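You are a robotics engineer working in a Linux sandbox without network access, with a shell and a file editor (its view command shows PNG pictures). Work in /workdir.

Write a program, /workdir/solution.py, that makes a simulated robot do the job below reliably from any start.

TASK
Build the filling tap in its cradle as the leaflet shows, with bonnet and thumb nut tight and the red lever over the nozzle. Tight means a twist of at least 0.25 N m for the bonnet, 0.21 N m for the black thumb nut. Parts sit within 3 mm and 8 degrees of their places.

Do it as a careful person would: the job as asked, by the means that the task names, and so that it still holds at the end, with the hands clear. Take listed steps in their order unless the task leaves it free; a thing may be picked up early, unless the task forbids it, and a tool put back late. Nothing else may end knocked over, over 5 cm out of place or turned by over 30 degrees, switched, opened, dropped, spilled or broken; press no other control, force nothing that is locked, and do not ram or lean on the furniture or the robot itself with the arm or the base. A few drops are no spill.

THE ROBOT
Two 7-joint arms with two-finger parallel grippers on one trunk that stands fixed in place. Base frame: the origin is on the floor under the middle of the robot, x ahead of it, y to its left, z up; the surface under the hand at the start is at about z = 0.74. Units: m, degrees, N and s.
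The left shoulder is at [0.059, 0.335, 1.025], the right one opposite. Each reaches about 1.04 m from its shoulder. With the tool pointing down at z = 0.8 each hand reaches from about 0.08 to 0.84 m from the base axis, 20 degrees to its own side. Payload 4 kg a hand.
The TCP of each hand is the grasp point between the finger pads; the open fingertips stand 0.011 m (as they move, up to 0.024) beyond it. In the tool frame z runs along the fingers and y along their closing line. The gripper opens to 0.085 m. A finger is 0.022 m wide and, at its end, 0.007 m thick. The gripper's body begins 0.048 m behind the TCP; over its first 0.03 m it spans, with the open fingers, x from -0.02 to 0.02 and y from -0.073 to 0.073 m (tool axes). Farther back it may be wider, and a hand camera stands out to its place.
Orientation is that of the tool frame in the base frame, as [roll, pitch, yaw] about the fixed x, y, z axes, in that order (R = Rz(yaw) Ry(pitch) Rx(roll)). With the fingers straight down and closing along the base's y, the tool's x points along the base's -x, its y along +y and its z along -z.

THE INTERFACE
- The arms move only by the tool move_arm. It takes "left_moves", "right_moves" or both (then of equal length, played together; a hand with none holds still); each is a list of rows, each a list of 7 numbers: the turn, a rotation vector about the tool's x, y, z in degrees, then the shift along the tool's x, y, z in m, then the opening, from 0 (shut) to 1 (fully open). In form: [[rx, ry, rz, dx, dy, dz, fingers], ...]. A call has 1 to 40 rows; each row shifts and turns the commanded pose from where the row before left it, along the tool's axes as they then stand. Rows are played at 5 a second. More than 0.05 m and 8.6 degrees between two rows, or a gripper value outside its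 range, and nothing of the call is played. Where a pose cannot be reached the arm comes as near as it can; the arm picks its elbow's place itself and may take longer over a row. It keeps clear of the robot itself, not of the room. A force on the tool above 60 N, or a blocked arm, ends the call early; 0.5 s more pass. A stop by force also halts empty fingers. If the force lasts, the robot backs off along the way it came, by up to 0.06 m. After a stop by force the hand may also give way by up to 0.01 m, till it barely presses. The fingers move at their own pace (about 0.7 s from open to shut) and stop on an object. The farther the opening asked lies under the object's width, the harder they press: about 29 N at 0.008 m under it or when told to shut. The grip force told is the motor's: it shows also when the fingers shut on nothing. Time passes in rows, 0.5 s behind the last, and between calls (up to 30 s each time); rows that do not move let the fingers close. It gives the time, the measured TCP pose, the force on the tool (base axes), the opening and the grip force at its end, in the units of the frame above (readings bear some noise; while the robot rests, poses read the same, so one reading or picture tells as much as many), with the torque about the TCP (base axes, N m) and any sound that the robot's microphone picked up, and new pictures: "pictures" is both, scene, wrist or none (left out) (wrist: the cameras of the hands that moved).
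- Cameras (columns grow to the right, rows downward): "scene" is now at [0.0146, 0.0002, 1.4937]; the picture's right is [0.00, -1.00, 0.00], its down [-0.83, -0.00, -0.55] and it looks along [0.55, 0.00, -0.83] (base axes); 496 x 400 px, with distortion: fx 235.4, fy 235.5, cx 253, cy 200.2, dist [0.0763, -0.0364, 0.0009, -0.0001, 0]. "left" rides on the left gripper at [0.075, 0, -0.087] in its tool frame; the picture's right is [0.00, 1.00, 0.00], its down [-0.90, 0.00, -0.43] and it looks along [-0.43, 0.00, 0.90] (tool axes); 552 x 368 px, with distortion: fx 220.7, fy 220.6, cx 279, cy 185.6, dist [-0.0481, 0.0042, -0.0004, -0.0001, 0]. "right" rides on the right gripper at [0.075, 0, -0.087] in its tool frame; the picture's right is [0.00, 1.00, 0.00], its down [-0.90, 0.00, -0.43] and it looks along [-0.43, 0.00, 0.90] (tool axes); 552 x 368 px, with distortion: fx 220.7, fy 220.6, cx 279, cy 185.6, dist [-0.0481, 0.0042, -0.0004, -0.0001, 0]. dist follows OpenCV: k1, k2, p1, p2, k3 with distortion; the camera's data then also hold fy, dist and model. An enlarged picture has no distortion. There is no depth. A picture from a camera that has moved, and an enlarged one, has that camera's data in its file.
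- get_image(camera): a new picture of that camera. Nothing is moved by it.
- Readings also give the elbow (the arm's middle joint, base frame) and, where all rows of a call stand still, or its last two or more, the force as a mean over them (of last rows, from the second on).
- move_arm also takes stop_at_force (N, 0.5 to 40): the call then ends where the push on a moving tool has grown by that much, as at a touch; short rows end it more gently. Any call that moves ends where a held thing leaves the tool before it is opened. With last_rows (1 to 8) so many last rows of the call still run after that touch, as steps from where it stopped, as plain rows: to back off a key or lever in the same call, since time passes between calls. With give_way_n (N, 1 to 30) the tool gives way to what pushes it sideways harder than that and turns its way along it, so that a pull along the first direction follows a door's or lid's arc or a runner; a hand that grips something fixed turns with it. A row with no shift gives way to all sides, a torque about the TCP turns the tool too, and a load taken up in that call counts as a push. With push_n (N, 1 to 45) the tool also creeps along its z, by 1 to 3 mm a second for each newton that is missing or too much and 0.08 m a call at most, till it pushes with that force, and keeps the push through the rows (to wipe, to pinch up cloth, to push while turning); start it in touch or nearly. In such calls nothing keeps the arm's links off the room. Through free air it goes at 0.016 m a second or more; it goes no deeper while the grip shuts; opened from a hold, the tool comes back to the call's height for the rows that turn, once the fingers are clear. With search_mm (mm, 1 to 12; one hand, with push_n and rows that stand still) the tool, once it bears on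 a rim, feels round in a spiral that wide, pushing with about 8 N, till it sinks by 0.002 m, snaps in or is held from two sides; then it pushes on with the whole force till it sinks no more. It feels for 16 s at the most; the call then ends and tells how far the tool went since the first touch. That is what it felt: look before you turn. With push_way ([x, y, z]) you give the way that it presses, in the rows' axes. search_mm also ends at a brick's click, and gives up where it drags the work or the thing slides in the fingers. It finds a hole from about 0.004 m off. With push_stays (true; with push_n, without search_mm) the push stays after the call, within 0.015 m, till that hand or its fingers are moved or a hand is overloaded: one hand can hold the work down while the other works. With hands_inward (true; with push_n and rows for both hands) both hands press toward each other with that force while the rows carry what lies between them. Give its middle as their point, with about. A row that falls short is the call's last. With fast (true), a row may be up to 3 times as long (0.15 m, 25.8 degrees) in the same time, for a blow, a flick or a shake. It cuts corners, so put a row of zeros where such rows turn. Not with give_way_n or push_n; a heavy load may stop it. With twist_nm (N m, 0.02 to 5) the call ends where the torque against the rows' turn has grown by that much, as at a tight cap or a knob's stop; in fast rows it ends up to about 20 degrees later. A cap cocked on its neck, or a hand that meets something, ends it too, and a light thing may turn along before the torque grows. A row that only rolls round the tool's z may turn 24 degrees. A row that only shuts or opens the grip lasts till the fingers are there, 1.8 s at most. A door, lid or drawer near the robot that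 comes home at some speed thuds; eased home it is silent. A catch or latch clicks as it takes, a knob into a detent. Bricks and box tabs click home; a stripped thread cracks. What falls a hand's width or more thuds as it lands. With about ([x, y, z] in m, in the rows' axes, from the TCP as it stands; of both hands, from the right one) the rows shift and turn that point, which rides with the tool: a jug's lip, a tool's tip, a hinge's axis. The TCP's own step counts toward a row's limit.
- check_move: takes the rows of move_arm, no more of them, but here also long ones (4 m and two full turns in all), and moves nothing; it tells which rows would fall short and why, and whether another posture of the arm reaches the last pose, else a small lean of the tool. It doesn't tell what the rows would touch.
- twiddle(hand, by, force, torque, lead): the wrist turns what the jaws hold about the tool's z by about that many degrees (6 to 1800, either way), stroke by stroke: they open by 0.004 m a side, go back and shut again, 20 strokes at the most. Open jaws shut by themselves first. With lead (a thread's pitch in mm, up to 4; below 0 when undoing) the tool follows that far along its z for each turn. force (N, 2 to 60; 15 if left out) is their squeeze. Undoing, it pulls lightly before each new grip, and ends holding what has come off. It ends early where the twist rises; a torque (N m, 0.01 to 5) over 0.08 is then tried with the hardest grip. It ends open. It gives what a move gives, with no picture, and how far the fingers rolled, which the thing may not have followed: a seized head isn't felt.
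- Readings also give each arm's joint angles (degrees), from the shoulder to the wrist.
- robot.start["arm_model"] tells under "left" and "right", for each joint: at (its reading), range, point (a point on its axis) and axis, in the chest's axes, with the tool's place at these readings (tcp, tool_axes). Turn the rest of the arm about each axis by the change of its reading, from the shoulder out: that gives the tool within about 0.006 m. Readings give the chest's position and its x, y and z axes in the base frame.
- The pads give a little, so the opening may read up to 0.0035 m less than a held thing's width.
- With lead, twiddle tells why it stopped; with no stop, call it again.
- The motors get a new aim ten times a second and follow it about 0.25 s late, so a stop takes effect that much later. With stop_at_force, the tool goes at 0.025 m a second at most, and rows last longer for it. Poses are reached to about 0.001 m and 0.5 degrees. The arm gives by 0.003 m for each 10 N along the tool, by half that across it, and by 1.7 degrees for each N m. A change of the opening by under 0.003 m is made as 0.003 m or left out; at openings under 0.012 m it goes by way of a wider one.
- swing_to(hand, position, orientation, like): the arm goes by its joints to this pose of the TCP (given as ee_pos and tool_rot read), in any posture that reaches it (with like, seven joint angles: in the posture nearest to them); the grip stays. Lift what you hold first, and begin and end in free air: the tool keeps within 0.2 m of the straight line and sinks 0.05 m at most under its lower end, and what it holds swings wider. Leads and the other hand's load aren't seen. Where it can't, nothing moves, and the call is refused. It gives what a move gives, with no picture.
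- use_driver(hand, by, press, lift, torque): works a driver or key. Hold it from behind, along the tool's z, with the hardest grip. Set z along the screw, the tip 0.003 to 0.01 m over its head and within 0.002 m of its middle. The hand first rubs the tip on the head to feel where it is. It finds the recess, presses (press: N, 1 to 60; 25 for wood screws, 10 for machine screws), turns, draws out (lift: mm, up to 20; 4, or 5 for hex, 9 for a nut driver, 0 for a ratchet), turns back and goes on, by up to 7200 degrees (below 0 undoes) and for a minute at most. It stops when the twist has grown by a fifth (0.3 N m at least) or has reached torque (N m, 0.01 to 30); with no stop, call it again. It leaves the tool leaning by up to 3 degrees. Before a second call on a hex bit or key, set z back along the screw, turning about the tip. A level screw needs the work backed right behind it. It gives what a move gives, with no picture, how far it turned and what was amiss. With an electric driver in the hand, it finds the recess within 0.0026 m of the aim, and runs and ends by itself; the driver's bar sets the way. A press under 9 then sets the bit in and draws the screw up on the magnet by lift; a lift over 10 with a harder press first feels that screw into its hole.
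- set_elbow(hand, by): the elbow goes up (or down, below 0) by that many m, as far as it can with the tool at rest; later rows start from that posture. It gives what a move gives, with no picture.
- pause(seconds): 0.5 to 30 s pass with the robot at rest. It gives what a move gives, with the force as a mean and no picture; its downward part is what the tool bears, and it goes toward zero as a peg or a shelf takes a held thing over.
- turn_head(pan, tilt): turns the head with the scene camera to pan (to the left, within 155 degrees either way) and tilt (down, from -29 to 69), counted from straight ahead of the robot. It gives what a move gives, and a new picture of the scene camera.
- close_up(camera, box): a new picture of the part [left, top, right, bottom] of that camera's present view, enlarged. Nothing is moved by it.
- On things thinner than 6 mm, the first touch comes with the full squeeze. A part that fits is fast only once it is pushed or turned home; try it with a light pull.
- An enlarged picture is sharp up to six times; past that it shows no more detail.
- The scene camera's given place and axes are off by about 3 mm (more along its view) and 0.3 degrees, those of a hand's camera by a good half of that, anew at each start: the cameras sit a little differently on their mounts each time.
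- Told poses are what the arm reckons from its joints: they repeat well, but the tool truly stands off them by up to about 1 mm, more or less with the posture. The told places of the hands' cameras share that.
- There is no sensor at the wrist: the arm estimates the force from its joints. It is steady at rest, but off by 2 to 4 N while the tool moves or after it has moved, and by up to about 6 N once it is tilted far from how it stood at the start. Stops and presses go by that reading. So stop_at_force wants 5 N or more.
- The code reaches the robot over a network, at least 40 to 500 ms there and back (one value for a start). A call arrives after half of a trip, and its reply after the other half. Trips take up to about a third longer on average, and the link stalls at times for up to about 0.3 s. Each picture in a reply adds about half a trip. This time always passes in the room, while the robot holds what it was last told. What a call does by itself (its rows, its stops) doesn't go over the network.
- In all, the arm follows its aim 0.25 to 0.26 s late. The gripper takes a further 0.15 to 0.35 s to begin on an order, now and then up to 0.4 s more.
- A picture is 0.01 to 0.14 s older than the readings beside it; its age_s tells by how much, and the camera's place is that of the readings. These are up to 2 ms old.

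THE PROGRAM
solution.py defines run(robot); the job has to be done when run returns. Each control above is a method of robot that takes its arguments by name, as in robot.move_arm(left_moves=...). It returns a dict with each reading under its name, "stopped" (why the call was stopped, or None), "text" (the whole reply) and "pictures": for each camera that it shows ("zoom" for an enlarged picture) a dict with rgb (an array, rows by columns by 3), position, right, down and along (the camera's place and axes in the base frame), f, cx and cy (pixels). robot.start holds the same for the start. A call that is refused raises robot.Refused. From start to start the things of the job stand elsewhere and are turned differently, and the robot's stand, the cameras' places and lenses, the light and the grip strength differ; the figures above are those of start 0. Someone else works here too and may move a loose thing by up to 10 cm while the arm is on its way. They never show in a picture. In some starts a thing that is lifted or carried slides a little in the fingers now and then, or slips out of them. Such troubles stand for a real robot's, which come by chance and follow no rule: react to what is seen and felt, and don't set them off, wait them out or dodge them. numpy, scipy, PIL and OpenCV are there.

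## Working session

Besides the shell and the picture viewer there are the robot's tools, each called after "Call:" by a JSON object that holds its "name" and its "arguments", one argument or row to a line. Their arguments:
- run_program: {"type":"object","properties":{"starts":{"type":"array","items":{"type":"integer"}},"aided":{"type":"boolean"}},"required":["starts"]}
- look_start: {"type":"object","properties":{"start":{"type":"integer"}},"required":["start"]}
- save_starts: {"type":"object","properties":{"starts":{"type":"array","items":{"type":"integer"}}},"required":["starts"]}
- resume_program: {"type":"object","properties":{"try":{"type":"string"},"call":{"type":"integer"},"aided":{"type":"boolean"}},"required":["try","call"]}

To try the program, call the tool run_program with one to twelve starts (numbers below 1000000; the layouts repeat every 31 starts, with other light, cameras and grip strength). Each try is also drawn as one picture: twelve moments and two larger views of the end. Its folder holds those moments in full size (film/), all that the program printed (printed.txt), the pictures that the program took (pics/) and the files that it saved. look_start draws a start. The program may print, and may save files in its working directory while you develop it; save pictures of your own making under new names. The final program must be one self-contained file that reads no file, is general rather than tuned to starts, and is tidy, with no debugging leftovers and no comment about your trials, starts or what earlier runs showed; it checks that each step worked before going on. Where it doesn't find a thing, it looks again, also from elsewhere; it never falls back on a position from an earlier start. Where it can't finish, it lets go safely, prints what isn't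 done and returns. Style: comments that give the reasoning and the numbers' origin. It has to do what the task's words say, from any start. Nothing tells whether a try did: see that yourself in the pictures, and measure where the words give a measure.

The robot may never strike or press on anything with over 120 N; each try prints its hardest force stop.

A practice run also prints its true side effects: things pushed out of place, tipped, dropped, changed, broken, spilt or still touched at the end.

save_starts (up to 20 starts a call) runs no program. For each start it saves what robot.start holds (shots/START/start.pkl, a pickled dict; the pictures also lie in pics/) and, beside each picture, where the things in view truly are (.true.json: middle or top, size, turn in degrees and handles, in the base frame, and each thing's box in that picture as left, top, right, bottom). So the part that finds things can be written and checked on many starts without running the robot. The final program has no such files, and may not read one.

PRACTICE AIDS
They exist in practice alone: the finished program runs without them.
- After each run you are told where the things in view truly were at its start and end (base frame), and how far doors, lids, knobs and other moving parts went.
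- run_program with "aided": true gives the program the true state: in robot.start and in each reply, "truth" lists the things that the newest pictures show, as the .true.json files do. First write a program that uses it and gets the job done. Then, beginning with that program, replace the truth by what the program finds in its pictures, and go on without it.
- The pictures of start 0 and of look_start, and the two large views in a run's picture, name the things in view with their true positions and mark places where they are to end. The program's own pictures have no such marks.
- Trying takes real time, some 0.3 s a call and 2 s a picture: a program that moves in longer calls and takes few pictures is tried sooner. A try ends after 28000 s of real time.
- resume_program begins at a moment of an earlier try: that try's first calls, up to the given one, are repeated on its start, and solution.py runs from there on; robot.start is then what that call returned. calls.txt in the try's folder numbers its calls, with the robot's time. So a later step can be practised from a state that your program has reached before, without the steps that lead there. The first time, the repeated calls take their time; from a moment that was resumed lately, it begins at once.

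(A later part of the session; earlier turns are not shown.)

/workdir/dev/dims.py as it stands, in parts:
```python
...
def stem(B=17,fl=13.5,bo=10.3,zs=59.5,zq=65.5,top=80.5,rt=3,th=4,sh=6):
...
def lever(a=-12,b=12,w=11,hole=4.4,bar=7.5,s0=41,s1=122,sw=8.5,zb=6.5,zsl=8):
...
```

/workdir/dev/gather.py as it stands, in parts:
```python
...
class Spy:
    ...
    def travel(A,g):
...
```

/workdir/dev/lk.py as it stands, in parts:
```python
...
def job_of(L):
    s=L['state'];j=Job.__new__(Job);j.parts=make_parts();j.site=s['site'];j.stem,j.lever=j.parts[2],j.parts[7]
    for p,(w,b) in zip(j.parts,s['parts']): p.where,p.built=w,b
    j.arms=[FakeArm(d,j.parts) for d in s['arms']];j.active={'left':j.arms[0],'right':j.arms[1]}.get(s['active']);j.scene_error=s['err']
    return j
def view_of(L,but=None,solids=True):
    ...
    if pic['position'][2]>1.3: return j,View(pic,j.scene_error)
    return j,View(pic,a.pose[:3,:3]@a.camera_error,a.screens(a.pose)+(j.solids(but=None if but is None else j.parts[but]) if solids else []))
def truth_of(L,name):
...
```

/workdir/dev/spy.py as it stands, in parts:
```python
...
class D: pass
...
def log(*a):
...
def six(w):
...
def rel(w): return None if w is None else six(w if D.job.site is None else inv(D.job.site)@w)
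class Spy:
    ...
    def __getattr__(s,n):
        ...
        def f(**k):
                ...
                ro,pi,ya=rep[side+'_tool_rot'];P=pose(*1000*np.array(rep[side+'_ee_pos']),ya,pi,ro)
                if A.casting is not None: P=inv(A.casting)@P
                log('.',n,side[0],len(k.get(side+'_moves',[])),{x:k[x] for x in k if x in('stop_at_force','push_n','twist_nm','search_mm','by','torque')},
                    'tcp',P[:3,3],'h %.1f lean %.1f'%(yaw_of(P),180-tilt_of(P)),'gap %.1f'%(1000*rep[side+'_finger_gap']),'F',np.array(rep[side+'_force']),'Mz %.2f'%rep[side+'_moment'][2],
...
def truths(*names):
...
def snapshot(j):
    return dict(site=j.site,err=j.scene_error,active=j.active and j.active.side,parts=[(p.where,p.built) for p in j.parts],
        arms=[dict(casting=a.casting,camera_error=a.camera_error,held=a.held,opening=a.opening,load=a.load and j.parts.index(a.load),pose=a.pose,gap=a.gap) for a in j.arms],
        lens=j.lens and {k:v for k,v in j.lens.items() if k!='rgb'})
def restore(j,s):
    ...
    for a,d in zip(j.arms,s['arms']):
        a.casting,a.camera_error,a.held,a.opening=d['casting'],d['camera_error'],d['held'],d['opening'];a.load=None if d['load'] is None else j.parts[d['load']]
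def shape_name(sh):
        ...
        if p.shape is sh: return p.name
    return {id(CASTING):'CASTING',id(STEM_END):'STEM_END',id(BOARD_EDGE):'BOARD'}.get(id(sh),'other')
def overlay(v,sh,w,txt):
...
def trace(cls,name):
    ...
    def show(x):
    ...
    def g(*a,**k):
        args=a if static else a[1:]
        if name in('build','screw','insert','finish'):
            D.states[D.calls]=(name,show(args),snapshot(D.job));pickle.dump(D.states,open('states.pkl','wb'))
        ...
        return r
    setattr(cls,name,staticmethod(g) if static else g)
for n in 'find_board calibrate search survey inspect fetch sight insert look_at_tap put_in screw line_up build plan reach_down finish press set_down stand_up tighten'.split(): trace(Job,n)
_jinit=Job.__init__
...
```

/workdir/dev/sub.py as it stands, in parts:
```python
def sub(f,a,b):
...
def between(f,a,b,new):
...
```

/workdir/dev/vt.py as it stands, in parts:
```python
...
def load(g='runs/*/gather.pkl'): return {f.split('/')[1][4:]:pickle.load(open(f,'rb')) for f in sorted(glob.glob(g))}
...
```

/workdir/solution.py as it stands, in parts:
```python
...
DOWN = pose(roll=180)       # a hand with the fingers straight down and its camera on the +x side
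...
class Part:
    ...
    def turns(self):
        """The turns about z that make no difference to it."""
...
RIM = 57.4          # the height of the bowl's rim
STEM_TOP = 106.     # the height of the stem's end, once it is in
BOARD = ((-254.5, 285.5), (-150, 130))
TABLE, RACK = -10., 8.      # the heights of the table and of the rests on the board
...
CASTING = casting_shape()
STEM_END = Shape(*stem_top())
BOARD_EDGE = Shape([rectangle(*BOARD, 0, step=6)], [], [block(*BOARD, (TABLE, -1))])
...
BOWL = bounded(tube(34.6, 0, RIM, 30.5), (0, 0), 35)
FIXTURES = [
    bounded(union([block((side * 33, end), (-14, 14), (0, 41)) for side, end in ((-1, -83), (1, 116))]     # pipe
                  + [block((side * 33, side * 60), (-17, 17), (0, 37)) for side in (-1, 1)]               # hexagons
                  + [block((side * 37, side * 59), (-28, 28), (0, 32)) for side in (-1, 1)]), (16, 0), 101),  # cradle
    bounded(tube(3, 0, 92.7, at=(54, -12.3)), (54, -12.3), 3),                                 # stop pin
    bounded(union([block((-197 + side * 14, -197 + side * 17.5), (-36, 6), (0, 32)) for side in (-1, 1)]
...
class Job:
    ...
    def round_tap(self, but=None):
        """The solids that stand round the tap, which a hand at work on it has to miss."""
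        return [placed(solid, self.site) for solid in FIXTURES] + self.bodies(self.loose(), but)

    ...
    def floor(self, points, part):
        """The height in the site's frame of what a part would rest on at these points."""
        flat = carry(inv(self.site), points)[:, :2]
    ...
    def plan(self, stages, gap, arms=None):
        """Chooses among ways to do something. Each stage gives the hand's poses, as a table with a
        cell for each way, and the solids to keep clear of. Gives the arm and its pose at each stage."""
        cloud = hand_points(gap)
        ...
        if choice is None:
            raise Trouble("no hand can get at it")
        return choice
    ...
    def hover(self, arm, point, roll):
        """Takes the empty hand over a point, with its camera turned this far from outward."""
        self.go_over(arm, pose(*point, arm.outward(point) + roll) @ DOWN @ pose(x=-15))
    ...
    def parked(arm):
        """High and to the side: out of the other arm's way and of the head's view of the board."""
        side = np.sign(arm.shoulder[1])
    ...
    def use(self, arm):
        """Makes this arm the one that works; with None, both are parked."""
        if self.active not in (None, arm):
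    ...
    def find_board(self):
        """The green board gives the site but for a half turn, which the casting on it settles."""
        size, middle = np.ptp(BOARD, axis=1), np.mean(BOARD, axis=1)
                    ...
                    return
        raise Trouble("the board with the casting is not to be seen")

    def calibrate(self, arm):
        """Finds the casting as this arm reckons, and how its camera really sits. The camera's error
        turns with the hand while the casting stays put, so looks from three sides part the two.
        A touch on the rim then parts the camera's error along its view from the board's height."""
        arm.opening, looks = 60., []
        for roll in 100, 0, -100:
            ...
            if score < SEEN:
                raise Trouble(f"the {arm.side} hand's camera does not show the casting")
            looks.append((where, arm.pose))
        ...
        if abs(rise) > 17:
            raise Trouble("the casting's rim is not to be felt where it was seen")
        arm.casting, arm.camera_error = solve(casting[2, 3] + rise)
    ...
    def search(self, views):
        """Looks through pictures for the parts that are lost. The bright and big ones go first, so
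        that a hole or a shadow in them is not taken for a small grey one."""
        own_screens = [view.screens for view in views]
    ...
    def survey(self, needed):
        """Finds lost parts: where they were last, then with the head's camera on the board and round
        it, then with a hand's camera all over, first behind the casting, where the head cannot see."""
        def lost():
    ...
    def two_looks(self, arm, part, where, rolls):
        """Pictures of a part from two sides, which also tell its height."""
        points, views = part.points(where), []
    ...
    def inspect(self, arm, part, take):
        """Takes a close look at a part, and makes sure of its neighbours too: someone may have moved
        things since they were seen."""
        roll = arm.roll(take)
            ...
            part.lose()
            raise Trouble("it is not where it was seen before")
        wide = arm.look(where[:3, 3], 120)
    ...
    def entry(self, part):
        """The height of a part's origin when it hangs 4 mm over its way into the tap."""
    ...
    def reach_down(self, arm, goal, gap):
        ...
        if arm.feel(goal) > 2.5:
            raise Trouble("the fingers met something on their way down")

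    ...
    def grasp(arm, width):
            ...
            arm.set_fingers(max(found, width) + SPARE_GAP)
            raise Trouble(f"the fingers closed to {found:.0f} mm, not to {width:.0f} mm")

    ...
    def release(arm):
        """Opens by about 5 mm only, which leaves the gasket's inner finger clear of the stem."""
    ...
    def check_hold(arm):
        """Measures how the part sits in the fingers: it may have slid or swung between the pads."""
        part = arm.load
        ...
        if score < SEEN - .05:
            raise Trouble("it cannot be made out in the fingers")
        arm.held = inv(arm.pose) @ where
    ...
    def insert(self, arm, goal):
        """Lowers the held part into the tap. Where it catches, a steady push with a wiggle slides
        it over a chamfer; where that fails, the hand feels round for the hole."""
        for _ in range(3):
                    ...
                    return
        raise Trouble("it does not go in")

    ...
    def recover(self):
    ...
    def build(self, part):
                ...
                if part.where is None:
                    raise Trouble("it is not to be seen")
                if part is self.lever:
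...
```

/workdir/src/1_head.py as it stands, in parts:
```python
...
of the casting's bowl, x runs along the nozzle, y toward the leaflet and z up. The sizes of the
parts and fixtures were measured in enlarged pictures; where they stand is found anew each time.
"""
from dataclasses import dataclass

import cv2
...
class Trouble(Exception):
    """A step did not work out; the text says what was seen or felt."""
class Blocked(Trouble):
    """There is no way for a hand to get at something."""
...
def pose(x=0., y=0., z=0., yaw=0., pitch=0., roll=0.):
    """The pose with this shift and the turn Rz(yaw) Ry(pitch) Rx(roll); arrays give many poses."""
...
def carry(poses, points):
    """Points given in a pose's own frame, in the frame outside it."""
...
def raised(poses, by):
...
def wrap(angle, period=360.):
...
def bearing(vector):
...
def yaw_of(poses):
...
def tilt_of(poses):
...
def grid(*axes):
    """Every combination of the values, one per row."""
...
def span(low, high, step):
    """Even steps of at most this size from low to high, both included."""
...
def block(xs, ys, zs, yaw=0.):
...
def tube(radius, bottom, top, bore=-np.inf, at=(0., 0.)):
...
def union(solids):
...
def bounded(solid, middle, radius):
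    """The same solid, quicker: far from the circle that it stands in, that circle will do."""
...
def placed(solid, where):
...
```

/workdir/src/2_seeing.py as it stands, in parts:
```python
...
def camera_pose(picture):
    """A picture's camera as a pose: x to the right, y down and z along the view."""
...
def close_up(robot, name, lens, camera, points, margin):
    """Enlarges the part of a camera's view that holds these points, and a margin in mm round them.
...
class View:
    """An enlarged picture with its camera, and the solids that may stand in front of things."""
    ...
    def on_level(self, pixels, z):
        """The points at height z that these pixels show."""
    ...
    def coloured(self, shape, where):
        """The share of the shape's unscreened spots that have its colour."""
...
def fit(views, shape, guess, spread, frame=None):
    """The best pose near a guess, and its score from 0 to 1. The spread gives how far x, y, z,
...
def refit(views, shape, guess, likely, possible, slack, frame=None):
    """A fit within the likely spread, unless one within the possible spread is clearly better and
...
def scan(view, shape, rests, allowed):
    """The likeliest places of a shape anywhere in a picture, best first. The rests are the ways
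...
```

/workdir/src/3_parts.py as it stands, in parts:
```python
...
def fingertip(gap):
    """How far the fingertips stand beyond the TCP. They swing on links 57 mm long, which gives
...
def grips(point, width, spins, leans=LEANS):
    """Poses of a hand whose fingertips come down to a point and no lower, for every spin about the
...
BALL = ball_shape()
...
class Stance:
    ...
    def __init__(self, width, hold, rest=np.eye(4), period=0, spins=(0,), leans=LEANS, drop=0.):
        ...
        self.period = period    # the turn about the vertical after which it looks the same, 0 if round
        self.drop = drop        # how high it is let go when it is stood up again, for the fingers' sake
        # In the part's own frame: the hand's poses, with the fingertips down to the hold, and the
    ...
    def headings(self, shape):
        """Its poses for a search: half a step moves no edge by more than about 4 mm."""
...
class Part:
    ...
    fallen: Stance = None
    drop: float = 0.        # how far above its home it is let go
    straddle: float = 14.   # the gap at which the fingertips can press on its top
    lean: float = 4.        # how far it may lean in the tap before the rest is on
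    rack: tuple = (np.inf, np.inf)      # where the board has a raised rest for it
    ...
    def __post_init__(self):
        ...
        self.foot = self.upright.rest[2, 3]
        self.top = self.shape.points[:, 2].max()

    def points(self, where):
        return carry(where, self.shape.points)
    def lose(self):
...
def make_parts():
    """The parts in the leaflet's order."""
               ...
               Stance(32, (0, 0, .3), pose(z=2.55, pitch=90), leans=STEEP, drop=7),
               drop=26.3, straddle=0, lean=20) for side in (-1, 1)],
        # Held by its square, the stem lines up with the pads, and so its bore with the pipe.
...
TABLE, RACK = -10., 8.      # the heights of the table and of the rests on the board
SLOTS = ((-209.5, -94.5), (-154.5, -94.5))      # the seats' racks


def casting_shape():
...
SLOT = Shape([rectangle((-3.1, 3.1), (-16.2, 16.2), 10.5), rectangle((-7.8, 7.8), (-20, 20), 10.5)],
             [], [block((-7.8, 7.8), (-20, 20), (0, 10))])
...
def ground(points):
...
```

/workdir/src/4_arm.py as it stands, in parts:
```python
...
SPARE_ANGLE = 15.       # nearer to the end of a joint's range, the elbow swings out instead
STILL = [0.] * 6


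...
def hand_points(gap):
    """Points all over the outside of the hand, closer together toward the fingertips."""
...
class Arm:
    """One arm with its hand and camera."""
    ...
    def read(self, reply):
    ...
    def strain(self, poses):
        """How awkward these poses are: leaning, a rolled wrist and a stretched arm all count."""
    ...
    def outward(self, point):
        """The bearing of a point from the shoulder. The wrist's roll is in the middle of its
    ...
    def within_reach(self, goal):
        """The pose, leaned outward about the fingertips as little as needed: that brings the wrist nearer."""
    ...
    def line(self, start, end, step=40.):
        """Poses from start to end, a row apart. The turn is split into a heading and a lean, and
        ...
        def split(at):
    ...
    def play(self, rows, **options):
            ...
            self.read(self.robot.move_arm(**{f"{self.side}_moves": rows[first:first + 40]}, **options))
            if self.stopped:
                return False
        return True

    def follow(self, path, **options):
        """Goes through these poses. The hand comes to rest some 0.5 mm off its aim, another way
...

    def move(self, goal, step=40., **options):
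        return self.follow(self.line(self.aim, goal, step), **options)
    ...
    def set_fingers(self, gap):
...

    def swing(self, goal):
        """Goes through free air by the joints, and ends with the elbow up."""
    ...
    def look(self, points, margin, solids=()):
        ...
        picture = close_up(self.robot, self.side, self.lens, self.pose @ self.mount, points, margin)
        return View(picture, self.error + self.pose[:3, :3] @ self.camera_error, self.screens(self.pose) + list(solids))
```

```bash
cd /workdir && cp src/5_job.py dev/5_job_old.txt && cat > src/5_job.py <<'EOF'


# ---------------------------------------------------------------------------- the job

TABLE_GUESS = 740.      # as told; each hand feels for the true height
SAFE = 123.             # whatever travels stays this far above the board: 6 mm over the unscrewed nut
SPARE_GAP = 8.          # the fingers come down 4 mm clear of a part on each side
SEEN = .33              # the score from which a fit counts; mere clutter stays under about 0.25
TRIES = 6               # for each part
HAND = hand_points(0)


def best(found):
    """Of entries that end with a score, the one with the highest."""
    return max(found, key=lambda entry: entry[-1])


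def find_bore(views, where):
    """The stem looks the same after a quarter turn but for its ball, so that alone decides."""
    return max(where @ pose(yaw=[0, 90]), key=lambda turn: fit(views, BALL, turn, (1.5, 1.5, 3, 0, 0, 0))[1])


@dataclass
class Place:
    """Where a part is to be let go."""
    frame: np.ndarray       # the pose of what takes it
    goals: np.ndarray       # the part's poses in that frame; any of them will do
    rise: float             # how far over the goal its way in begins
    solids: list            # what the hand has to keep clear of there
    landmark: Shape = None  # what shows the frame in a picture


class Job:
    def __init__(self, robot):
        self.robot = robot
        self.arms = [Arm(robot, side) for side in ("right", "left")]
        self.active = None      # the arm that is out over the board; the other one is parked
        self.parts = make_parts()
        self.stem, self.lever = self.parts[2], self.parts[7]
        self.site = None
        self.casting = None     # it has a degree and a millimetre or two of play in its cradle
        self.lens = None        # the scene camera's data, as the head stands
        self.scene_error = np.zeros(3)

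    # The room as it is known

    def on_site(self, x, y, z=0.):
        return (self.site @ [x, y, z, 1])[:3]

    def loose(self):
        return [part for part in self.parts if not part.built and all(part is not arm.load for arm in self.arms)]

    @staticmethod
    def bodies(parts, but=None):
        return [bounded(placed(part.shape.solid, part.where), part.where[:2, 3], part.shape.radius)
                for part in parts if part.where is not None and part is not but]

    def round_tap(self, but=None):
        """The solids that stand round the tap, which a hand at work on it has to miss."""
        return [placed(solid, self.site) for solid in FIXTURES] + self.bodies(self.loose(), but)

    def solids(self, but=None):
        return [placed(solid, self.site) for solid in FIXTURES + [BOWL]] + self.bodies(self.parts, but)

    def floor(self, points, part):
        """The height in the site's frame of what a part would rest on at these points."""
        flat = carry(inv(self.site), points)[:, :2]
        low, high = np.transpose(BOARD)
        on_board = ((low - 5 < flat) & (flat < high + 5)).all(1)      # it may overhang, and be seen 5 mm off
        return np.where(norm(flat - part.rack, axis=1) < 15, RACK, np.where(on_board, 0., TABLE))

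    def clearance(self, hand, cloud, solids):
        """How near a hand comes to things when it is lowered straight into this pose. Only the
        fingers' ends may touch the ground."""
        points = carry(hand, cloud)
        over_ground = placed(ground, self.site)(points[cloud[:, 2] < 0]).min()
        points = np.vstack([points + [0, 0, rise] for rise in range(0, 100, 12)])
        low = points[:, 2] < self.site[2, 3] + SAFE
        low[:len(cloud)] = True
        return min(over_ground, union(solids)(points[low]).min())

    def plan(self, stages, gap, arms=None):
        """Chooses among ways to do something. Each stage gives the hand's poses, as a table with a
        cell for each way, and the solids to keep clear of. Gives the arm and its pose at each stage."""
        cloud = hand_points(gap)
        tables = np.broadcast_arrays(*[poses for poses, _ in stages])
        ways = []
        for arm in arms or self.arms:
            costs = sum(arm.strain(poses) for poses, _ in stages) + 4 * (arm is not self.active)
            ways += [(costs[cell], arm, cell) for cell in zip(*np.nonzero(np.isfinite(costs)))]
        known, least, choice = {}, np.inf, None
        for cost, arm, cell in sorted(ways, key=lambda way: way[0]):
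            for table, (_, solids) in zip(tables, stages):
                if solids and cost < least:
                    key = table[cell].tobytes()
                    if key not in known:
                        known[key] = self.clearance(table[cell], cloud, solids)
                    # Under 2 mm is within the errors of sight and arm; over 10 mm is ample.
                    cost += np.inf if known[key] < 2 else 1.5 * max(10 - known[key], 0)
            if cost < least:
                least, choice = cost, (arm, [table[cell].copy() for table in tables])
        if choice is None:
            raise Blocked("no hand can get at it")
        return choice

    # Getting about

    def height(self, arm, at):
        """How high over the board the lowest point of the hand and its load is in this pose."""
        points = np.vstack([HAND, arm.load.points(arm.held)]) if arm.load else HAND
        return carry(at, points)[:, 2].min() - self.site[2, 3]

    def overhead(self, arm, at):
        return raised(at, max(SAFE - self.height(arm, at), 0))

    def go_over(self, arm, goal, gap=None):
        """Straight up to the safe height, then across to above the goal. The fingers only take up a
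        new gap once they are clear."""
        if self.height(arm, arm.aim) < SAFE - 3:
            arm.travel(arm.line(arm.aim, self.overhead(arm, arm.aim), step=15))
        if gap is not None:
            arm.opening = gap
        path = arm.line(arm.aim, self.overhead(arm, goal))
        arm.travel([arm.within_reach(self.overhead(arm, at)) for at in path])

    def hover(self, arm, point, roll, gap=None):
        """Takes the empty hand over a point, with its camera turned this far from outward."""
        self.go_over(arm, pose(*point, arm.outward(point) + roll) @ DOWN @ pose(x=-15), gap)

    @staticmethod
    def parked(arm):
        """High and to the side: out of the other arm's way and of the head's view of the board."""
        side = np.sign(arm.shoulder[1])
        return pose(340, side * 420, 1030, side * 15) @ DOWN

    def use(self, arm):
        """Makes this arm the one that works; with None, both are parked."""
        if self.active not in (None, arm):
            self.go_over(self.active, self.parked(self.active))
        self.active = arm
        return arm

    def nearest(self, point):
        return min(self.arms, key=lambda arm: norm(point - arm.shoulder))

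    # Finding things

    def scene(self, point, radius):
        picture = close_up(self.robot, "scene", self.lens, camera_pose(self.lens), point, radius)
        return View(picture, self.scene_error)

    def find_board(self):
        """The green board gives the site but for a half turn, which the casting on it settles."""
        size, middle = np.ptp(BOARD, axis=1), np.mean(BOARD, axis=1)
        level = TABLE_GUESS - TABLE
        for pan, tilt in (0, 48), (25, 48), (-25, 48), (0, 30), (0, 65), (55, 48), (-55, 48):
            self.lens = self.robot.turn_head(pan=pan, tilt=tilt)["pictures"]["scene"]
            view = View(self.lens)
            mask = cv2.morphologyEx(view.mask("green").astype(np.uint8), cv2.MORPH_OPEN, np.ones((3, 3)))
            for outline in cv2.findContours(mask, cv2.RETR_EXTERNAL, cv2.CHAIN_APPROX_NONE)[0]:
                points = view.on_level(outline[:, 0], level)[:, :2].astype(np.float32)
                centre, sides, yaw = cv2.minAreaRect(points)
                if abs(np.sort(sides)[::-1] / size - 1).max() > .2:
                    continue
                whole, inner = self.scene([*centre, level], 250), self.scene([*centre, level], 100)
                rough = pose(*centre, level, yaw + 90 * (sides[0] < sides[1])) @ pose(*-middle)
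                board, _ = fit([whole], BOARD_EDGE, rough, (20, 20, 0, 4, 0, 0))
                casting, score = best(fit([inner], CASTING, site, (6, 6, 0, 0, 0, 0))
                                      for site in (board, board @ pose(*2 * middle, yaw=180)))
                if score > SEEN:
                    self.site = casting
                    return
        raise Trouble("the board with the casting is not to be seen")

    def calibrate(self, arm):
        """Finds the casting as this arm reckons, and how its camera really sits. The camera's error
        turns with the hand while the casting stays put, so looks from three sides part the two.
        A touch on the rim then parts the camera's error along its view from the board's height.
        The head's camera and the second arm are set right by the first arm."""
        self.use(arm)
        looks = []
        for roll in 100, 0, -100, 50, -50:
            if len(looks) < 3:
                self.hover(arm, self.on_site(0, 0, RIM), roll, 60)
                view = arm.look(carry(self.site, CASTING.points), 10)
                where, score = fit([view], CASTING, self.site, (11, 11, 10, 2.5, 0, 0))
                if score > SEEN:
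                    looks.append((where, arm.pose))
        if len(looks) < 3:
            raise Trouble(f"the {arm.side} hand's camera does not show the casting")
        yaw = yaw_of(sum(where for where, _ in looks))

        def solve(level):
            factors = np.vstack([np.c_[np.eye(3, 2), -hand[:3, :3]] for _, hand in looks])
            seen = np.concatenate([where[:3, 3] - [0, 0, level] for where, _ in looks])
            result = np.linalg.lstsq(factors, seen, rcond=None)[0]
            return pose(*result[:2], level, yaw), result[2:]

        casting, _ = solve(self.site[2, 3])
        # Open fingers would fold under the touch, so they are shut. The rim's radius is 33 mm.
        _, (touch,) = self.plan([(casting @ grips((-33, 0, RIM), 0, (90, 270)), self.round_tap())], 0, [arm])
        self.go_over(arm, touch, 0)
        rise = arm.feel(raised(touch, -20)) - 20
        if abs(rise) > 17:
            raise Trouble("the casting's rim is not to be felt where it was seen")
        casting, arm.camera_error = solve(casting[2, 3] + rise)
        if self.casting is None:
            self.scene_error = casting[:3, 3] - self.site[:3, 3]
            self.site, self.casting = pose(*self.scene_error) @ self.site, casting
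        else:
            arm.error = self.casting[:3, 3] - casting[:3, 3]
            arm.aim = pose(*arm.error) @ arm.aim

    def sightings(self, view, part, stance):
        """The places where a picture seems to show a part in this stance, with their scores."""
        middles = [tube(7, -np.inf, np.inf, at=other.where[:2, 3]) for other in self.parts if other.where is not None]
        taken = union(self.bodies(self.parts) + middles + [placed(solid, self.site) for solid in (BOWL, leaflet)])

        def allowed(points, rest):
            floor = rest[2, 3] - stance.rest[2, 3] - self.site[2, 3]
            result = abs(self.floor(points, part) - floor) < 1
            result[result] = taken(points[result] + [0, 0, 2]) > 5
            return result

        rests = np.vstack([self.site @ pose(z=floor) @ stance.headings(part.shape) for floor in (TABLE, 0, RACK)])
        tried = []
        for guess in scan(view, part.shape, rests, allowed):
            if len(tried) < 8 and sum(norm(guess[:3, 3] - other) < 8 for other in tried) < 3:
                tried.append(guess[:3, 3])
                where, score = fit([view], part.shape, guess, (3, 3, 0, stance.play, 0, 0))
                if view.shown(part.shape, where) > .5 and view.coloured(part.shape, where) > .4:
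                    yield where, stance, score
                    if score > .6:      # nothing else scores as high
                        return

    def search(self, views):
        """Looks through pictures for the parts that are lost. The bright and big ones go first, so
        that a hole or a shadow in them is not taken for a small grey one."""
        own_screens = [view.screens for view in views]
        lost = [part for part in self.loose() if part.where is None]
        for part in sorted(lost, key=lambda part: (part.shape.colour in ("steel", "black"), -part.shape.radius)):
            found = [(None, part.upright, SEEN + .05)]
            for stance in part.upright, part.fallen:
                if stance and best(found)[-1] < .5:      # a fallen part can pass for an upright one up to there
                    for view, screens in zip(views, own_screens):
                        view.screens = screens + self.solids()
                        found += self.sightings(view, part, stance)
            part.where, part.stance, _ = best(found)

    def look_round(self, point):
        arm = self.use(self.nearest(point))
        self.hover(arm, np.r_[point[:2], self.site[2, 3] + 190], 0, 85)
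        self.search([arm.look(point, 130)])

    def survey(self, needed):
        """Finds lost parts: where they were last, then with the head's camera on the board and round
        it, then with a hand's camera all over, first behind the casting, where the head cannot see."""
        def lost():
            return [part for part in needed if part.where is None]

        for part in lost():
            if part.last is not None:
                self.look_round(part.last)
        for places, radius in ([(-170, -10), (15, -10), (200, -10)], 150), \
                ([(-350, -60), (-120, -240), (160, -240), (380, -60)], 170):
            if lost():
                self.use(None)
                self.search([self.scene(self.on_site(*place), radius) for place in places])
        for place in (0, 80), (-170, 30), (190, 30), (0, -100), (-300, -80), (330, -80), (-130, -230), (160, -230):
            if lost():
                self.look_round(self.on_site(*place))

    def two_looks(self, arm, part, points, rolls, gap=None):
        """Pictures of a part from two sides, which also tell its height."""
        views = []
        for roll in rolls:
            self.hover(arm, points.mean(0), np.clip(roll, -130, 130), gap)
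            views.append(arm.look(points, 14, self.solids(but=part)))
        return views

    def inspect(self, arm, part, take):
        """Takes a close look at a part, and makes sure of its neighbours too: someone may have moved
        things since they were seen."""
        roll, play = arm.roll(take), part.stance.play
        views = self.two_looks(arm, part, part.points(part.where), (roll - np.copysign(75, roll), roll),
                               part.stance.width + SPARE_GAP)
        # From afar the standing stem looks much alike from all sides, so every heading gets a try.
        standing_stem = part.stance is self.stem.upright
        guesses = part.where @ pose(yaw=np.arange(0, 90, 22.5) if standing_stem else [0])
        where, _ = best(fit(views, part.shape, guess, (8, 8, 0, play, 0, 0)) for guess in guesses)
        where, score = refit(views, part.shape, where, (1, 1, 0, play / 2, 0, 0), (4, 4, 10, play / 2, 12, 12), 2.5)
        if score < SEEN:
            part.lose()
            raise Trouble("it is not where it was seen before")
        part.where = find_bore(views, where) if standing_stem else where

        wide = arm.look(where[:3, 3], 120)
        for other in self.loose():
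            if other is not part and other.where is not None:
                wide.screens = arm.screens(arm.pose) + self.solids(but=other)
                if wide.shown(other.shape, other.where) > .7:
                    other.where, score = fit([wide], other.shape, other.where, (7, 7, 0, other.stance.play, 0, 0))
                    if score < SEEN - .05:
                        other.lose()
        wide.screens = arm.screens(arm.pose)
        self.search([wide])

    # Places

    def place_in_tap(self, part):
        goals = raised(part.home, part.drop) @ part.upright.turns[:, None] @ pose(roll=part.rolls)
        mouth = STEM_TOP if self.stem.built else RIM
        return Place(self.casting, goals.reshape(-1, 4, 4), max(mouth + part.foot + 4 - goals[0, 0, 2, 3], 0),
                     self.round_tap(but=part), CASTING)

    def free_spots(self, part, near):
        """Poses in the site's frame where a part can stand on the board, the best first: 45 mm from
        everything else will do, and then the nearer the better."""
        x, y, yaw = grid(span(-235, 265, 20), span(-130, 110, 20), np.arange(0, 360, 15)).T
        spots = pose(x, y, 0, yaw) @ part.upright.rest
        points = carry(spots, part.shape.points[::len(part.shape.points) // 16])
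        room = union(self.solids(but=part) + [placed(RESTS, self.site)])(carry(self.site, points)).min(1)
        inside = (block(*BOARD, (-np.inf, np.inf))(points * [1, 1, 0]) < -10).all(1)
        merit = np.minimum(room, 45) - .05 * norm((self.site @ spots)[:, :3, 3] - near, axis=1)
        return spots[inside][np.argsort(-merit[inside])[:96]]

    def place_aside(self, part):
        """A place where a part can wait upright: a seat needs one of the racks for that."""
        rest, solids = raised(part.upright.rest, part.stance.drop), self.solids(but=part)
        if part.shape.colour != "blue":
            return Place(self.site, raised(self.free_spots(part, part.where[:3, 3]), part.stance.drop), 20, solids)
        others = union(self.bodies(self.parts, but=part))
        rack = max((self.site @ pose(*slot) for slot in SLOTS), key=lambda rack: others(raised(rack, 5)[None, :3, 3]))
        goals = rest @ part.upright.turns[:, None] @ pose(roll=np.arange(0, 360, 10))
        return Place(rack, goals.reshape(-1, 4, 4), 20, solids, SLOT)

    # Taking and placing

    def plan_carry(self, part, place):
        """The arm and its pose to take a part so that it can be brought to this place."""
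        lifted = part.points(raised(part.where, np.arange(2., 40, 2)))
        if any(body(lifted).min() < 0 for body in self.bodies(self.loose(), but=part)):
            raise Blocked("it lies under something else")
        stance = part.stance
        takes = part.where @ stance.turns[:, None, None] @ stance.grips
        leaves = place.frame @ place.goals[:, None] @ stance.grips
        arm, (take, *_) = self.plan([(takes, self.solids(but=part)), (leaves, place.solids), (raised(takes, 25), []),
                                     (raised(leaves, place.rise), [])], stance.width + SPARE_GAP)
        return self.use(arm), take

    def fetch(self, part, place):
        self.inspect(*self.plan_carry(part, place), part)
        arm, take = self.plan_carry(part, place)
        self.reach_down(arm, take, part.stance.width + SPARE_GAP)
        self.grasp(arm, part.stance.width)
        # The closing pads centre the part and square it up; along them it stays where it lay.
        arm.load, arm.held = part, inv(take) @ part.where
        arm.held[[0, 2], 3] = (inv(arm.pose) @ part.where)[[0, 2], 3]
        part.lose()
        return arm

    def reach_down(self, arm, goal, gap):
        self.go_over(arm, goal, gap)
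        if arm.feel(goal) > 4:      # the fingers may meet the ground up to 2.5 mm early
            raise Trouble("the fingers met something on their way down")

    @staticmethod
    def grasp(arm, width):
        arm.set_fingers(0)
        if not width - GIVE < arm.gap < width + 2:
            found = arm.gap
            arm.set_fingers(max(found, width) + SPARE_GAP)
            raise Trouble(f"the fingers closed to {found:.0f} mm, not to {width:.0f} mm")

    def check_hold(self, arm):
        """Measures how the part sits in the fingers: it may have slid or swung between the pads."""
        part = arm.load
        guess = arm.pose @ arm.held
        view = arm.look(part.points(guess), 10)
        view.screens = view.screens[:1]     # the part does not hide itself
        where, score = refit([view], part.shape, guess, (2.5, 1.2, 1, 0, 0, 0), (7, 1.5, 7, 2, 15, 2), .7,
                             arm.pose @ pose(z=fingertip(part.stance.width) - 4))
        if score < SEEN - .05:
            raise Trouble("it cannot be made out in the fingers")
        arm.held = inv(arm.pose) @ (find_bore([view], where) if part.stance is self.stem.upright else where)

    def approach(self, arm, place):
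        """The hand's poses with its load just over the way in, and at the goal."""
        hands = place.frame @ place.goals @ inv(arm.held)
        return self.plan([(raised(hands, place.rise), []), (hands, place.solids)], arm.gap + 5, [arm])[1]

    def bring(self, arm, place):
        """Takes the load to just over its way in, and gives the hand's pose at the goal. The load
        and its place are measured from one pose of the hand, so that the errors of arm and camera cancel."""
        hand = self.overhead(arm, self.approach(arm, place)[0])
        if place.landmark:
            marks = carry(place.frame, place.landmark.points)

            def shown(at):
                rays = View.rays(marks, (at @ arm.mount)[:3, 3])
                return min((union(arm.screens(at))(rays) > 0).all(1).mean(), .75)

            # The hand stands aside till three quarters of the landmark show past its load.
            asides = carry(pose(yaw=yaw_of(hand)), np.array([(-25, 0, 0), (-45, 0, 0), (-15, 32, 0), (-60, 0, 0)]))
            hand = max((arm.within_reach(pose(*aside) @ hand) for aside in asides), key=shown)
        self.go_over(arm, hand)
        self.check_hold(arm)
        if place.landmark:
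            view = arm.look(marks, 5, self.bodies(self.parts))
            where, score = fit([view], place.landmark, place.frame, (3, 3, 0, 1.5, 0, 0))
            if score > SEEN:
                place.frame = where
        above, down = self.approach(arm, place)
        self.go_over(arm, above)
        arm.feel(above)
        return down

    def insert(self, arm, place):
        """Lowers the held part into the tap. Where it catches, a steady push with a wiggle slides
        it over a chamfer; where that fails, the hand feels round for the hole."""
        for _ in range(3):
            down = self.bring(arm, place)
            if arm.feel(down) < 1.2:
                return
            wiggle = [[*turn * arm.pose[2, :3], 0, 0, 0] for turn in (0, 0, 0, 2, 2, -2, -2, -2, -2, 2, 2, 0)]
            for rows, options in (wiggle, {}), (wiggle, {}), ([STILL] * 3, {"search_mm": 3}):
                arm.push(rows, 10, **options)
                down[:2, 3] = arm.pose[:2, 3]
                if arm.feel(down) < 3:      # how deep it sits in the fingers is only known that well
                    return
        raise Trouble("it does not go in")

    def set_aside(self, part):
        """Stands a part up where there is room round it."""
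        place = self.place_aside(part)
        arm = self.fetch(part, place)
        down = self.bring(arm, place)
        arm.feel(raised(down, -3))      # far enough for it to touch down, whatever the errors
        where = raised(down @ arm.held, -part.stance.drop)
        arm.release(12)
        part.where, part.stance = where, part.upright

    def make_room(self, part):
        """Sets a part aside or, if it is hemmed in, the nearest of its neighbours that can be taken."""
        others = [other for other in self.loose() if other.where is not None]
        for other in sorted(others, key=lambda other: norm(other.points(other.where) - part.where[:3, 3], axis=1).min()
                            if other is not part else 0)[:4]:
            try:
                return self.set_aside(other)
            except Blocked:
                self.recover()
        raise Blocked("no hand can get at it")

    def put_in(self, part):
        for _ in range(4):
            self.survey([part])
            if part.where is None:
                raise Trouble("it is not to be seen")
            if part.stance is part.upright:
                try:
                    arm = self.fetch(part, self.place_in_tap(part))
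                except Blocked:
                    pass
                else:
                    self.insert(arm, self.place_in_tap(part))
                    arm.release(5)      # no more, to leave the gasket's inner finger clear of the stem
                    part.built = True
                    return
            self.make_room(part)
        raise Blocked("no hand can get at it")

    # Work on the tap

    def look_at_tap(self, part):
        """Finds the casting anew, and gives the pose of a part in it, in the casting's frame."""
        arm, home = self.active, self.casting @ part.home
        if part.home[0, 3]:     # a seat shows best from across the bowl
            across = wrap(bearing(self.casting[:3, 3] - home[:3, 3]) - arm.outward(home[:3, 3]))
            rolls = sorted((across - 45, across + 45), key=lambda roll: abs(roll - arm.roll(arm.pose)))
        else:
            rolls = arm.roll(arm.pose) - np.copysign([0, 100], arm.roll(arm.pose))
        views = self.two_looks(arm, part, np.vstack([part.points(home), carry(self.casting, CASTING.points)]), rolls)
        turn = 30 if part.upright.period == 60 else part.upright.play
        part.where, score = refit(views, part.shape, home, (2.5, 2.5, 1, turn, 2, 2), (5, 5, 12, turn, 12, 12), 1.5)
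        if score < SEEN - .05:
            part.built = False
            part.lose()
            raise Trouble("it is not in the tap")
        for view, hand in views:
            pass
        return inv(self.casting) @ part.where
EOF
```

```text
(no output)
```

```bash
cd /workdir && cat > /tmp/ed.py <<'EOF'
exec(open('/workdir/dev/sub.py').read())
f='src/5_job.py'
sub(f,"        self.stem, self.lever = self.parts[2], self.parts[7]\n","        self.seats, self.stem, self.lever = self.parts[:2], self.parts[2], self.parts[7]\n")
sub(f,"    def inspect(self, arm, part, take):","    def inspect(self, part, arm, take):")
between(f,"    def place_in_tap(self, part):","    def free_spots(",'''    def place_in_tap(self, part):
        goals = raised(part.home, part.drop) @ part.ways
        mouth = STEM_TOP if self.stem.built else RIM
        return Place(self.casting, goals, max(mouth + part.foot + 4 - goals[0, 2, 3], 0), self.round_tap(but=part), CASTING)

''')
between(f,"    def place_aside(self, part):","    # Taking and placing",'''    def place_aside(self, part):
        """A place where a part can wait upright; a seat needs an empty rack for that."""
        drop, solids = part.stance.drop, self.solids(but=part)
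        if part not in self.seats:
            return Place(self.site, raised(self.free_spots(part, part.where[:3, 3]), drop), 20, solids)
        others = union(self.bodies(self.parts, but=part) + [placed(BOWL, self.site)])
        rack = max((self.site @ pose(*slot) for slot in SLOTS), key=lambda rack: others(raised(rack, 5)[None, :3, 3]))
        return Place(rack, raised(part.upright.rest, drop) @ part.ways, 20, solids, SLOT)

''')
between(f,"    def fetch(self, part, place):","        self.reach_down(arm, take,",'''    def fetch(self, part, place_for):
        """Picks a part up. Gives the arm, and the place for it as things stand by then."""
        self.inspect(part, *self.plan_carry(part, place_for(part)))
        place = place_for(part)
        arm, take = self.plan_carry(part, place)
''')
sub(f,"        part.lose()\n        return arm\n","        part.lose()\n        return arm, place\n")
between(f,"    def set_aside(self, part):",None,'''    def set_aside(self, part):
        """Stands a part up where there is room round it."""
        arm, place = self.fetch(part, self.place_aside)
        down = self.bring(arm, place)
        arm.feel(raised(down, -3))      # far enough for it to touch down, whatever the errors
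        arm.release(12)
        part.where, part.stance = raised(down @ arm.held, -part.stance.drop), part.upright

    def make_room(self, part):
        """Sets a part aside or, if it is hemmed in, the nearest of its neighbours that can be taken."""
        others = [other for other in self.loose() if other is not part and other.where is not None]
        others.sort(key=lambda other: norm(other.points(other.where) - part.where[:3, 3], axis=1).min())
        for other in [part] + others[:3]:
            racked = other in self.seats and other.stance is other.upright
            if other.where is not None and not racked:
                try:
                    return self.set_aside(other)
                except Blocked:
                    self.recover()
        raise Blocked("no hand can get at it")

    def take_for_tap(self, part):
        for _ in range(4):
            self.survey([part])
            if part.where is None:
                raise Trouble("it is not to be seen")
            if part.stance is part.upright:
                with suppress(Blocked):
                    return self.fetch(part, self.place_in_tap)
            self.make_room(part)
        raise Blocked("no hand can get at it")

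    def put_in(self, part):
        arm, place = self.take_for_tap(part)
        self.insert(arm, place)
        arm.release(5)      # no more, to leave the gasket's inner finger clear of the stem
        part.built, self.casting = True, place.frame

    def put_down(self, arm):
        """Lowers the load onto a free spot just as it hangs, to be taken afresh."""
        hangs = arm.pose @ arm.held
        hands = (self.site @ self.free_spots(arm.load, hangs[:3, 3])
                 @ inv(pose(*hangs[:3, 3], yaw_of(hangs))) @ arm.pose)
        hand = hands[arm.strain(raised(hands, 60)).argmin()]
        self.go_over(arm, hand)
        arm.feel(raised(hand, -self.height(arm, hand) - 3))
        arm.release(12)

    def recover(self):
        """Frees the hand after a trouble."""
        arm = self.active
        if arm and arm.load:
            part = arm.load
            if not arm.has_lost_load():
                with suppress(Trouble):
                    self.put_down(arm)
            part.last, arm.load = (arm.pose @ arm.held)[:3, 3], None
            # What slips out over the bowl may well have gone in; a look at the tap will tell.
            part.built = bool(norm(part.last[:2] - self.casting[:2, 3]) < 20)
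        if arm and arm.opening == 0:
            arm.set_fingers(arm.gap + SPARE_GAP)

    # Work on the tap

    def look_at_tap(self, part):
        """The pose of a part in the tap, in the casting's frame."""
        arm, home = self.active, self.casting @ part.home
        now = arm.roll(arm.pose)
        if part in self.seats:      # it shows best from across the bowl
            across = wrap(bearing(self.casting[:3, 3] - home[:3, 3]) - arm.outward(home[:3, 3]))
            rolls = sorted((across - 45, across + 45), key=lambda roll: abs(roll - now))
        else:
            rolls = now - np.copysign([0, 100], now)
        views = self.two_looks(arm, part, part.points(home), rolls, 60)
        turn = 30 if part.lead and part.upright.period else part.upright.play      # a hexagon may stand any way
        part.where, score = refit(views, part.shape, home, (2, 2, 1, turn, 2, 2), (5, 5, 12, turn, 12, 12), 1.5)
        if score < SEEN - .05:
            part.built = False
            part.lose()
            raise Trouble("it is not in the tap")
        return inv(self.casting) @ part.where

    def press(self, part, level, high_side):
        """Presses a part with the fingertips, one of them on its high side. True if it goes down to the level."""
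        spins = high_side + grid((90, 270), (-25, 0, 25)).sum(1) if part.straddle else (90, 270)
        # A seat is pressed a little inward of its middle, to miss the ledge beside its slot.
        hands = self.casting @ grips((.75 * part.home[0, 3], 0, level + part.top), part.straddle, spins)
        arm, (hand,) = self.plan([(hands, self.round_tap())], part.straddle, [self.active])
        self.go_over(arm, hand, part.straddle)
        arm.feel(hand)
        arm.push([STILL] * 8, 10)
        return arm.pose[2, 3] < hand[2, 3] + 1

    def settle(self, part):
        """Makes sure that a part which was let go lies down and level, or on its thread's start."""
        level = part.home[2, 3] + (part.drop if part.lead else 0)
        felt_down = 0
        for _ in range(4):
            sits = self.look_at_tap(part)
            if sits[2, 3] < level + 2 and tilt_of(sits) < part.lean or felt_down == 2:
                return
            felt_down += self.press(part, level, bearing(-sits[:3, 2]))
        raise Trouble("it does not go down")

    def screw(self, part):
        """Turns a part clockwise by half turns till it is tight. The torque reading has an offset of
        its own, so the twist is taken as the torque that goes when the fingers open."""
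        arm, width = self.active, part.upright.width
        # Under 68 mm, the joints of the open fingers would sweep the stop pin.
        tips = np.r_[part.where[:2, 3], self.casting[2, 3] + max(part.home[2, 3] + part.top - 9.5, 68)]
        outward, heading = arm.outward(tips), yaw_of(part.where) + 30
        for stroke in range(int(2 * part.drop / part.lead) + 8):
            roll = 120 - (120 + outward - heading) % 60      # as far back as the wrist likes, on two flats
            start = arm.within_reach(grips(tips, width, [outward + roll], [0])[0])
            if stroke:
                arm.play(rolling(arm.roll(arm.pose) - roll, 24))
                arm.move(start)
            else:
                self.reach_down(arm, start, width + 12)
            self.grasp(arm, width)
            arm.push(rolling(180, part.pace), 6, twist_nm=.33)     # a lower limit is within the reading's noise
            loaded, heading = arm.twist, yaw_of(arm.pose)
            arm.set_fingers(width + 12)
            if abs(loaded - arm.twist) > 1.35 * part.tight:
                break
        else:
            raise Trouble("it turns on and on without getting tight")
        if self.look_at_tap(part)[2, 3] > part.home[2, 3] + 2.5:
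            raise Trouble("it is stiff before it is down")

    def line_up(self, hands, width):
        """Turns the stem by closing the fingers on its square, or on the lever, in one of these poses."""
        arm, (hand,) = self.plan([(self.casting @ hands, self.round_tap())], width + 16)
        self.reach_down(self.use(arm), hand, width + 16)
        self.grasp(arm, width)
        arm.set_fingers(width + 16)

    def fit_part(self, part):
        if not part.built:
            if part is self.lever:      # the bonnet may have turned the stem a little
                stance = self.stem.upright
                self.line_up(self.stem.home @ pose(yaw=yaw_of(part.home) + [0, 180])[:, None] @ stance.grips, stance.width)
            self.put_in(part)
        if part.lead:       # turning needs an upright hand, so the arm with the shorter way does it
            self.use(self.nearest(self.casting[:3, 3]))
        self.settle(part)
        if part.lead:
            self.screw(part)

    def set_lever(self):
        """Tightening the nut drives the lever against its stop and the stem 7 degrees past that, by
        the play of its square. Turning both back by 3 degrees keeps each well within 8 of its place."""
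        self.line_up(pose(z=self.lever.home[2, 3], yaw=1.8) @ grips((80, 0, 1.5), 16.2, (0, 180)), 16.2)
        if abs(yaw_of(self.look_at_tap(self.lever))) > 5:
            raise Trouble("it is not over the nozzle")

    def persist(self, name, step, *arguments):
        """Tries a step till it works."""
        for _ in range(TRIES):
            try:
                return step(*arguments)
            except (Trouble, self.robot.Refused) as trouble:
                print(f"The {name}: {trouble}.")
                self.recover()
        raise Trouble(f"the {name} is not as it should be")

    def work(self):
        for arm in self.arms:
            arm.swing(self.parked(arm))
        self.find_board()
        for arm in self.arms:
            self.persist(f"{arm.side} hand's sighting of the casting", self.calibrate, arm)
        self.persist("search for the parts", self.survey, self.parts)
        for part in self.parts:
            self.persist(part.name, self.fit_part, part)
        self.persist(self.lever.name, self.set_lever)


def run(robot):
    job = Job(robot)
    try:
        job.work()
        print("The tap is built.")
    except (Trouble, robot.Refused) as trouble:
        missing = ", ".join(part.name for part in job.parts if not part.built) or "none"
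        print(f"The tap is not finished: {trouble}. Parts that are not in it: {missing}.")
    with suppress(Trouble, robot.Refused):
        job.recover()
        job.use(None)
''')
sub('src/1_head.py',"from dataclasses import dataclass\n","from contextlib import suppress\nfrom dataclasses import dataclass\n")
f='src/3_parts.py'
sub(f,"        self.drop = drop        # how high","        self.play = 12 if period else 0     # how far a fit may turn it from a first guess\n        self.drop = drop        # how high")
sub(f,"    drop: float = 0.        # how far above its home it is let go\n","    drop: float = 0.        # how far above its home it is let go\n    rolls: tuple = (0,)     # turns about its x that make no difference\n")
sub(f,"        self.top = self.shape.points[:, 2].max()\n","        self.top = self.shape.points[:, 2].max()\n        self.ways = (self.upright.turns[:, None] @ pose(roll=self.rolls)).reshape(-1, 4, 4)     # to put it in\n")
sub(f,"               drop=26.3, straddle=0, lean=20)","               drop=26.3, rolls=range(-24, 25, 6), straddle=0, lean=20)")
sub(f,'SLOTS = ((-209.5, -94.5), (-154.5, -94.5))      # the seats\' racks\n','SLOTS = ((-209.5, -94.5), (-154.5, -94.5))      # the seats\' racks\nRESTS = block((25, 230), (-115, -85), (0, RACK))      # where those of the washer and the lever stand\n')
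f='src/4_arm.py'
sub(f,"STILL = [0.] * 6\n",'''GIVE = 3.5              # the pads give by up to this much
STILL = [0.] * 6


def rolling(angle, pace):
    """Rows that roll a hand about its fingers, clockwise as seen from the wrist."""
    count = int(abs(angle) / pace) + 1
    return [[0, 0, angle / count, 0, 0, 0]] * count + [STILL]
''')
sub(f,"            if self.stopped:\n                return False\n        return True\n",'''            if self.has_lost_load():
                raise Trouble("it slipped out of the fingers")
            if self.stopped:
                return False
        return True
''')
sub(f,"    def move(self, goal, step=40., **options):",'''    def travel(self, path):
        """Goes through free air."""
        if not self.follow(path):
            raise Trouble(f"the {self.side} arm {self.stopped}")

    def move(self, goal, step=40., **options):''')
sub(f,"    def swing(self, goal):",'''    def has_lost_load(self):
        return self.load is not None and self.gap < self.load.stance.width - GIVE

    def release(self, spare):
        """Under 12 mm the fingers would go by way of a wider gap."""
        self.set_fingers(max(self.load.stance.width + spare, 13.5))
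        self.load = None

    def swing(self, goal):''')
sub(f,'''        return View(picture, self.error + self.pose[:3, :3] @ self.camera_error, self.screens(self.pose) + list(solids))''','''        error = self.error + self.pose[:3, :3] @ self.camera_error
        return View(picture, error, self.screens(self.pose) + list(solids))''')

f='dev/spy.py'
sub(f,"if A.casting is not None: P=inv(A.casting)@P","if D.job.casting is not None: P=inv(D.job.casting)@pose(*A.error)@P")
sub(f,"parts=[(p.where,p.built) for p in j.parts],","casting=j.casting,parts=[(p.where,p.built,p.stance is p.fallen) for p in j.parts],")
sub(f,"dict(casting=a.casting,camera_error","dict(error=a.error,camera_error")
sub(f,"    for p,(w,b) in zip(j.parts,s['parts']): p.where,p.built=w,b\n","    j.casting=s['casting']\n    for p,(w,b,f) in zip(j.parts,s['parts']): p.where,p.built,p.stance=w,b,p.fallen if f else p.upright\n")
sub(f,"a.casting,a.camera_error,a.held,a.opening=d['casting'],","a.pose=a.aim=pose(*d['error'])@a.pose;a.error,a.camera_error,a.held,a.opening=d['error'],")
sub(f,"id(STEM_END):'STEM_END'","id(BALL):'BALL',id(SLOT):'SLOT'")
between(f,"        if name in('build','screw','insert','finish'):","    setattr(cls,name,",'''        if name in('fit_part','screw','insert','set_lever','settle'):
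            D.states[D.calls]=(name,show(args),snapshot(D.job));pickle.dump(D.states,open('states.pkl','wb'))
            if STOP and name=='fit_part' and D.job.parts.index(args[0])>=STOP: raise SystemExit
        lost=[p for p in D.job.loose() if p.where is None];t0=time.process_time()
        if name not in('plan','search','survey'): log('>',name,show([x for x in args if not callable(x) and not isinstance(x,Place)]))
        D.depth+=1;old,D.tag=D.tag,name
        try: r=fn(*a,**k)
        except Trouble as e: D.depth-=1;D.tag=old;log('TROUBLE',name,e);raise
        D.depth-=1;D.tag=old
        if r is not None and name!='fetch': log('<',name,six(r) if name=='look_at_tap' else show([r[0],r[1][:2],time.process_time()-t0] if name=='plan' else r))
        if name=='search' and lost: log('  found %.0fs'%(time.process_time()-t0),*['%s %s%s;'%(p.name.split()[-1],None if p.where is None else rel(p.where)[:4].round().astype(int),' FALLEN'*(p.stance is p.fallen)) for p in lost])
        if name=='calibrate': log('  casting',six(D.job.casting),'camera',args[0].camera_error,'error',args[0].error,'scene',D.job.scene_error)
        if name=='check_hold': log('  held',six(args[0].held))
        if name in('look_at_tap','inspect','check_hold'):
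            p=args[0].load if name=='check_hold' else args[0];truths(p.name.split()[-1] if 'seat' not in p.name else 'seat',*(['ball'] if name=='look_at_tap' else []),*(['red lever'] if p.lead else []))
        return r
''')
sub(f,"'find_board calibrate search survey inspect fetch sight insert look_at_tap put_in screw line_up build plan reach_down finish press set_down stand_up tighten'","'find_board calibrate search survey inspect fetch bring check_hold insert look_at_tap screw line_up fit_part plan set_lever press set_aside put_down make_room settle'")
f='dev/lk.py'
sub(f,"j.stem,j.lever=j.parts[2],j.parts[7]","j.seats,j.stem,j.lever=j.parts[:2],j.parts[2],j.parts[7];j.casting=s.get('casting')")
sub(f,"    for p,(w,b) in zip(j.parts,s['parts']): p.where,p.built=w,b\n","    for p,(w,b,*f) in zip(j.parts,s['parts']): p.where,p.built,p.stance=w,b,p.fallen if f and f[0] else p.upright\n")
sub(f,"j.active={'left':j.arms[0],'right':j.arms[1]}.get(s['active'])","j.active=dict(zip(('right','left') if 'casting' in s else ('left','right'),j.arms)).get(s['active'])")
sub(f,"View(pic,a.pose[:3,:3]@a.camera_error,","View(pic,getattr(a,'error',0)+a.pose[:3,:3]@a.camera_error,")
EOF
python3 /tmp/ed.py && ./mk.sh && awk 'length>120{print FILENAME": "FNR": "length}' src/*.py; cat /tmp/l2.py; ls shots
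```

```text
1455 solution.py
src/5_job.py: 313: 124
src/5_job.py: 574: 123
import json,sys,numpy as np,pickle
for s in range(0,21):
    th={}
    try:
      for c in('scene','left','right'):
        for t in json.load(open(f'shots/{s}/pics/000_{c}.true.json'))['things']:
            th[(t['name'],tuple(t['centre']))]=t
    except FileNotFoundError: continue
    th=list(th.values())
    b=[t for t in th if t['name']=='valve casting']
    if not b: print(s,'nocast');continue
    b=b[0]
    a=np.radians(b['yaw']);R=np.array([[np.cos(a),-np.sin(a)],[np.sin(a),np.cos(a)]])
    o='%d c%s y%d z%.3f:'%(s,np.round(np.array(b['centre'][:2])*1000).astype(int),b['yaw'],b['foot_top_z'][0])
    for t in sorted(th,key=lambda t:t['name']):
        if t is b or 'yaw' not in t: continue
        d=R.T@(np.array(t['centre'][:2])-b['centre'][:2])*1000+[16.5,0]
        n=t['name']
        if n in('bonnet gasket','lever washer','red lever','seat ring') or 'board' in n or 'leaflet' in n:
            if s<12: continue
            o+=' %s(%d,%d)'%(n.split()[-1][:2],*d)+('T%d'%t['tilt'] if t['tilt']>4 else '');continue
        o+=' %s(%d,%d,z%d)'%(n.split()[-1],*d,round((t['foot_top_z'][0]-b['foot_top_z'][0])*1000))+(' TILT%d'%t['tilt'] if t['tilt']>2 else '')
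    print(o)
0
1
10
11
12
13
14
15
16
17
18
19
2
20
3
4
5
6
7
8
9
```

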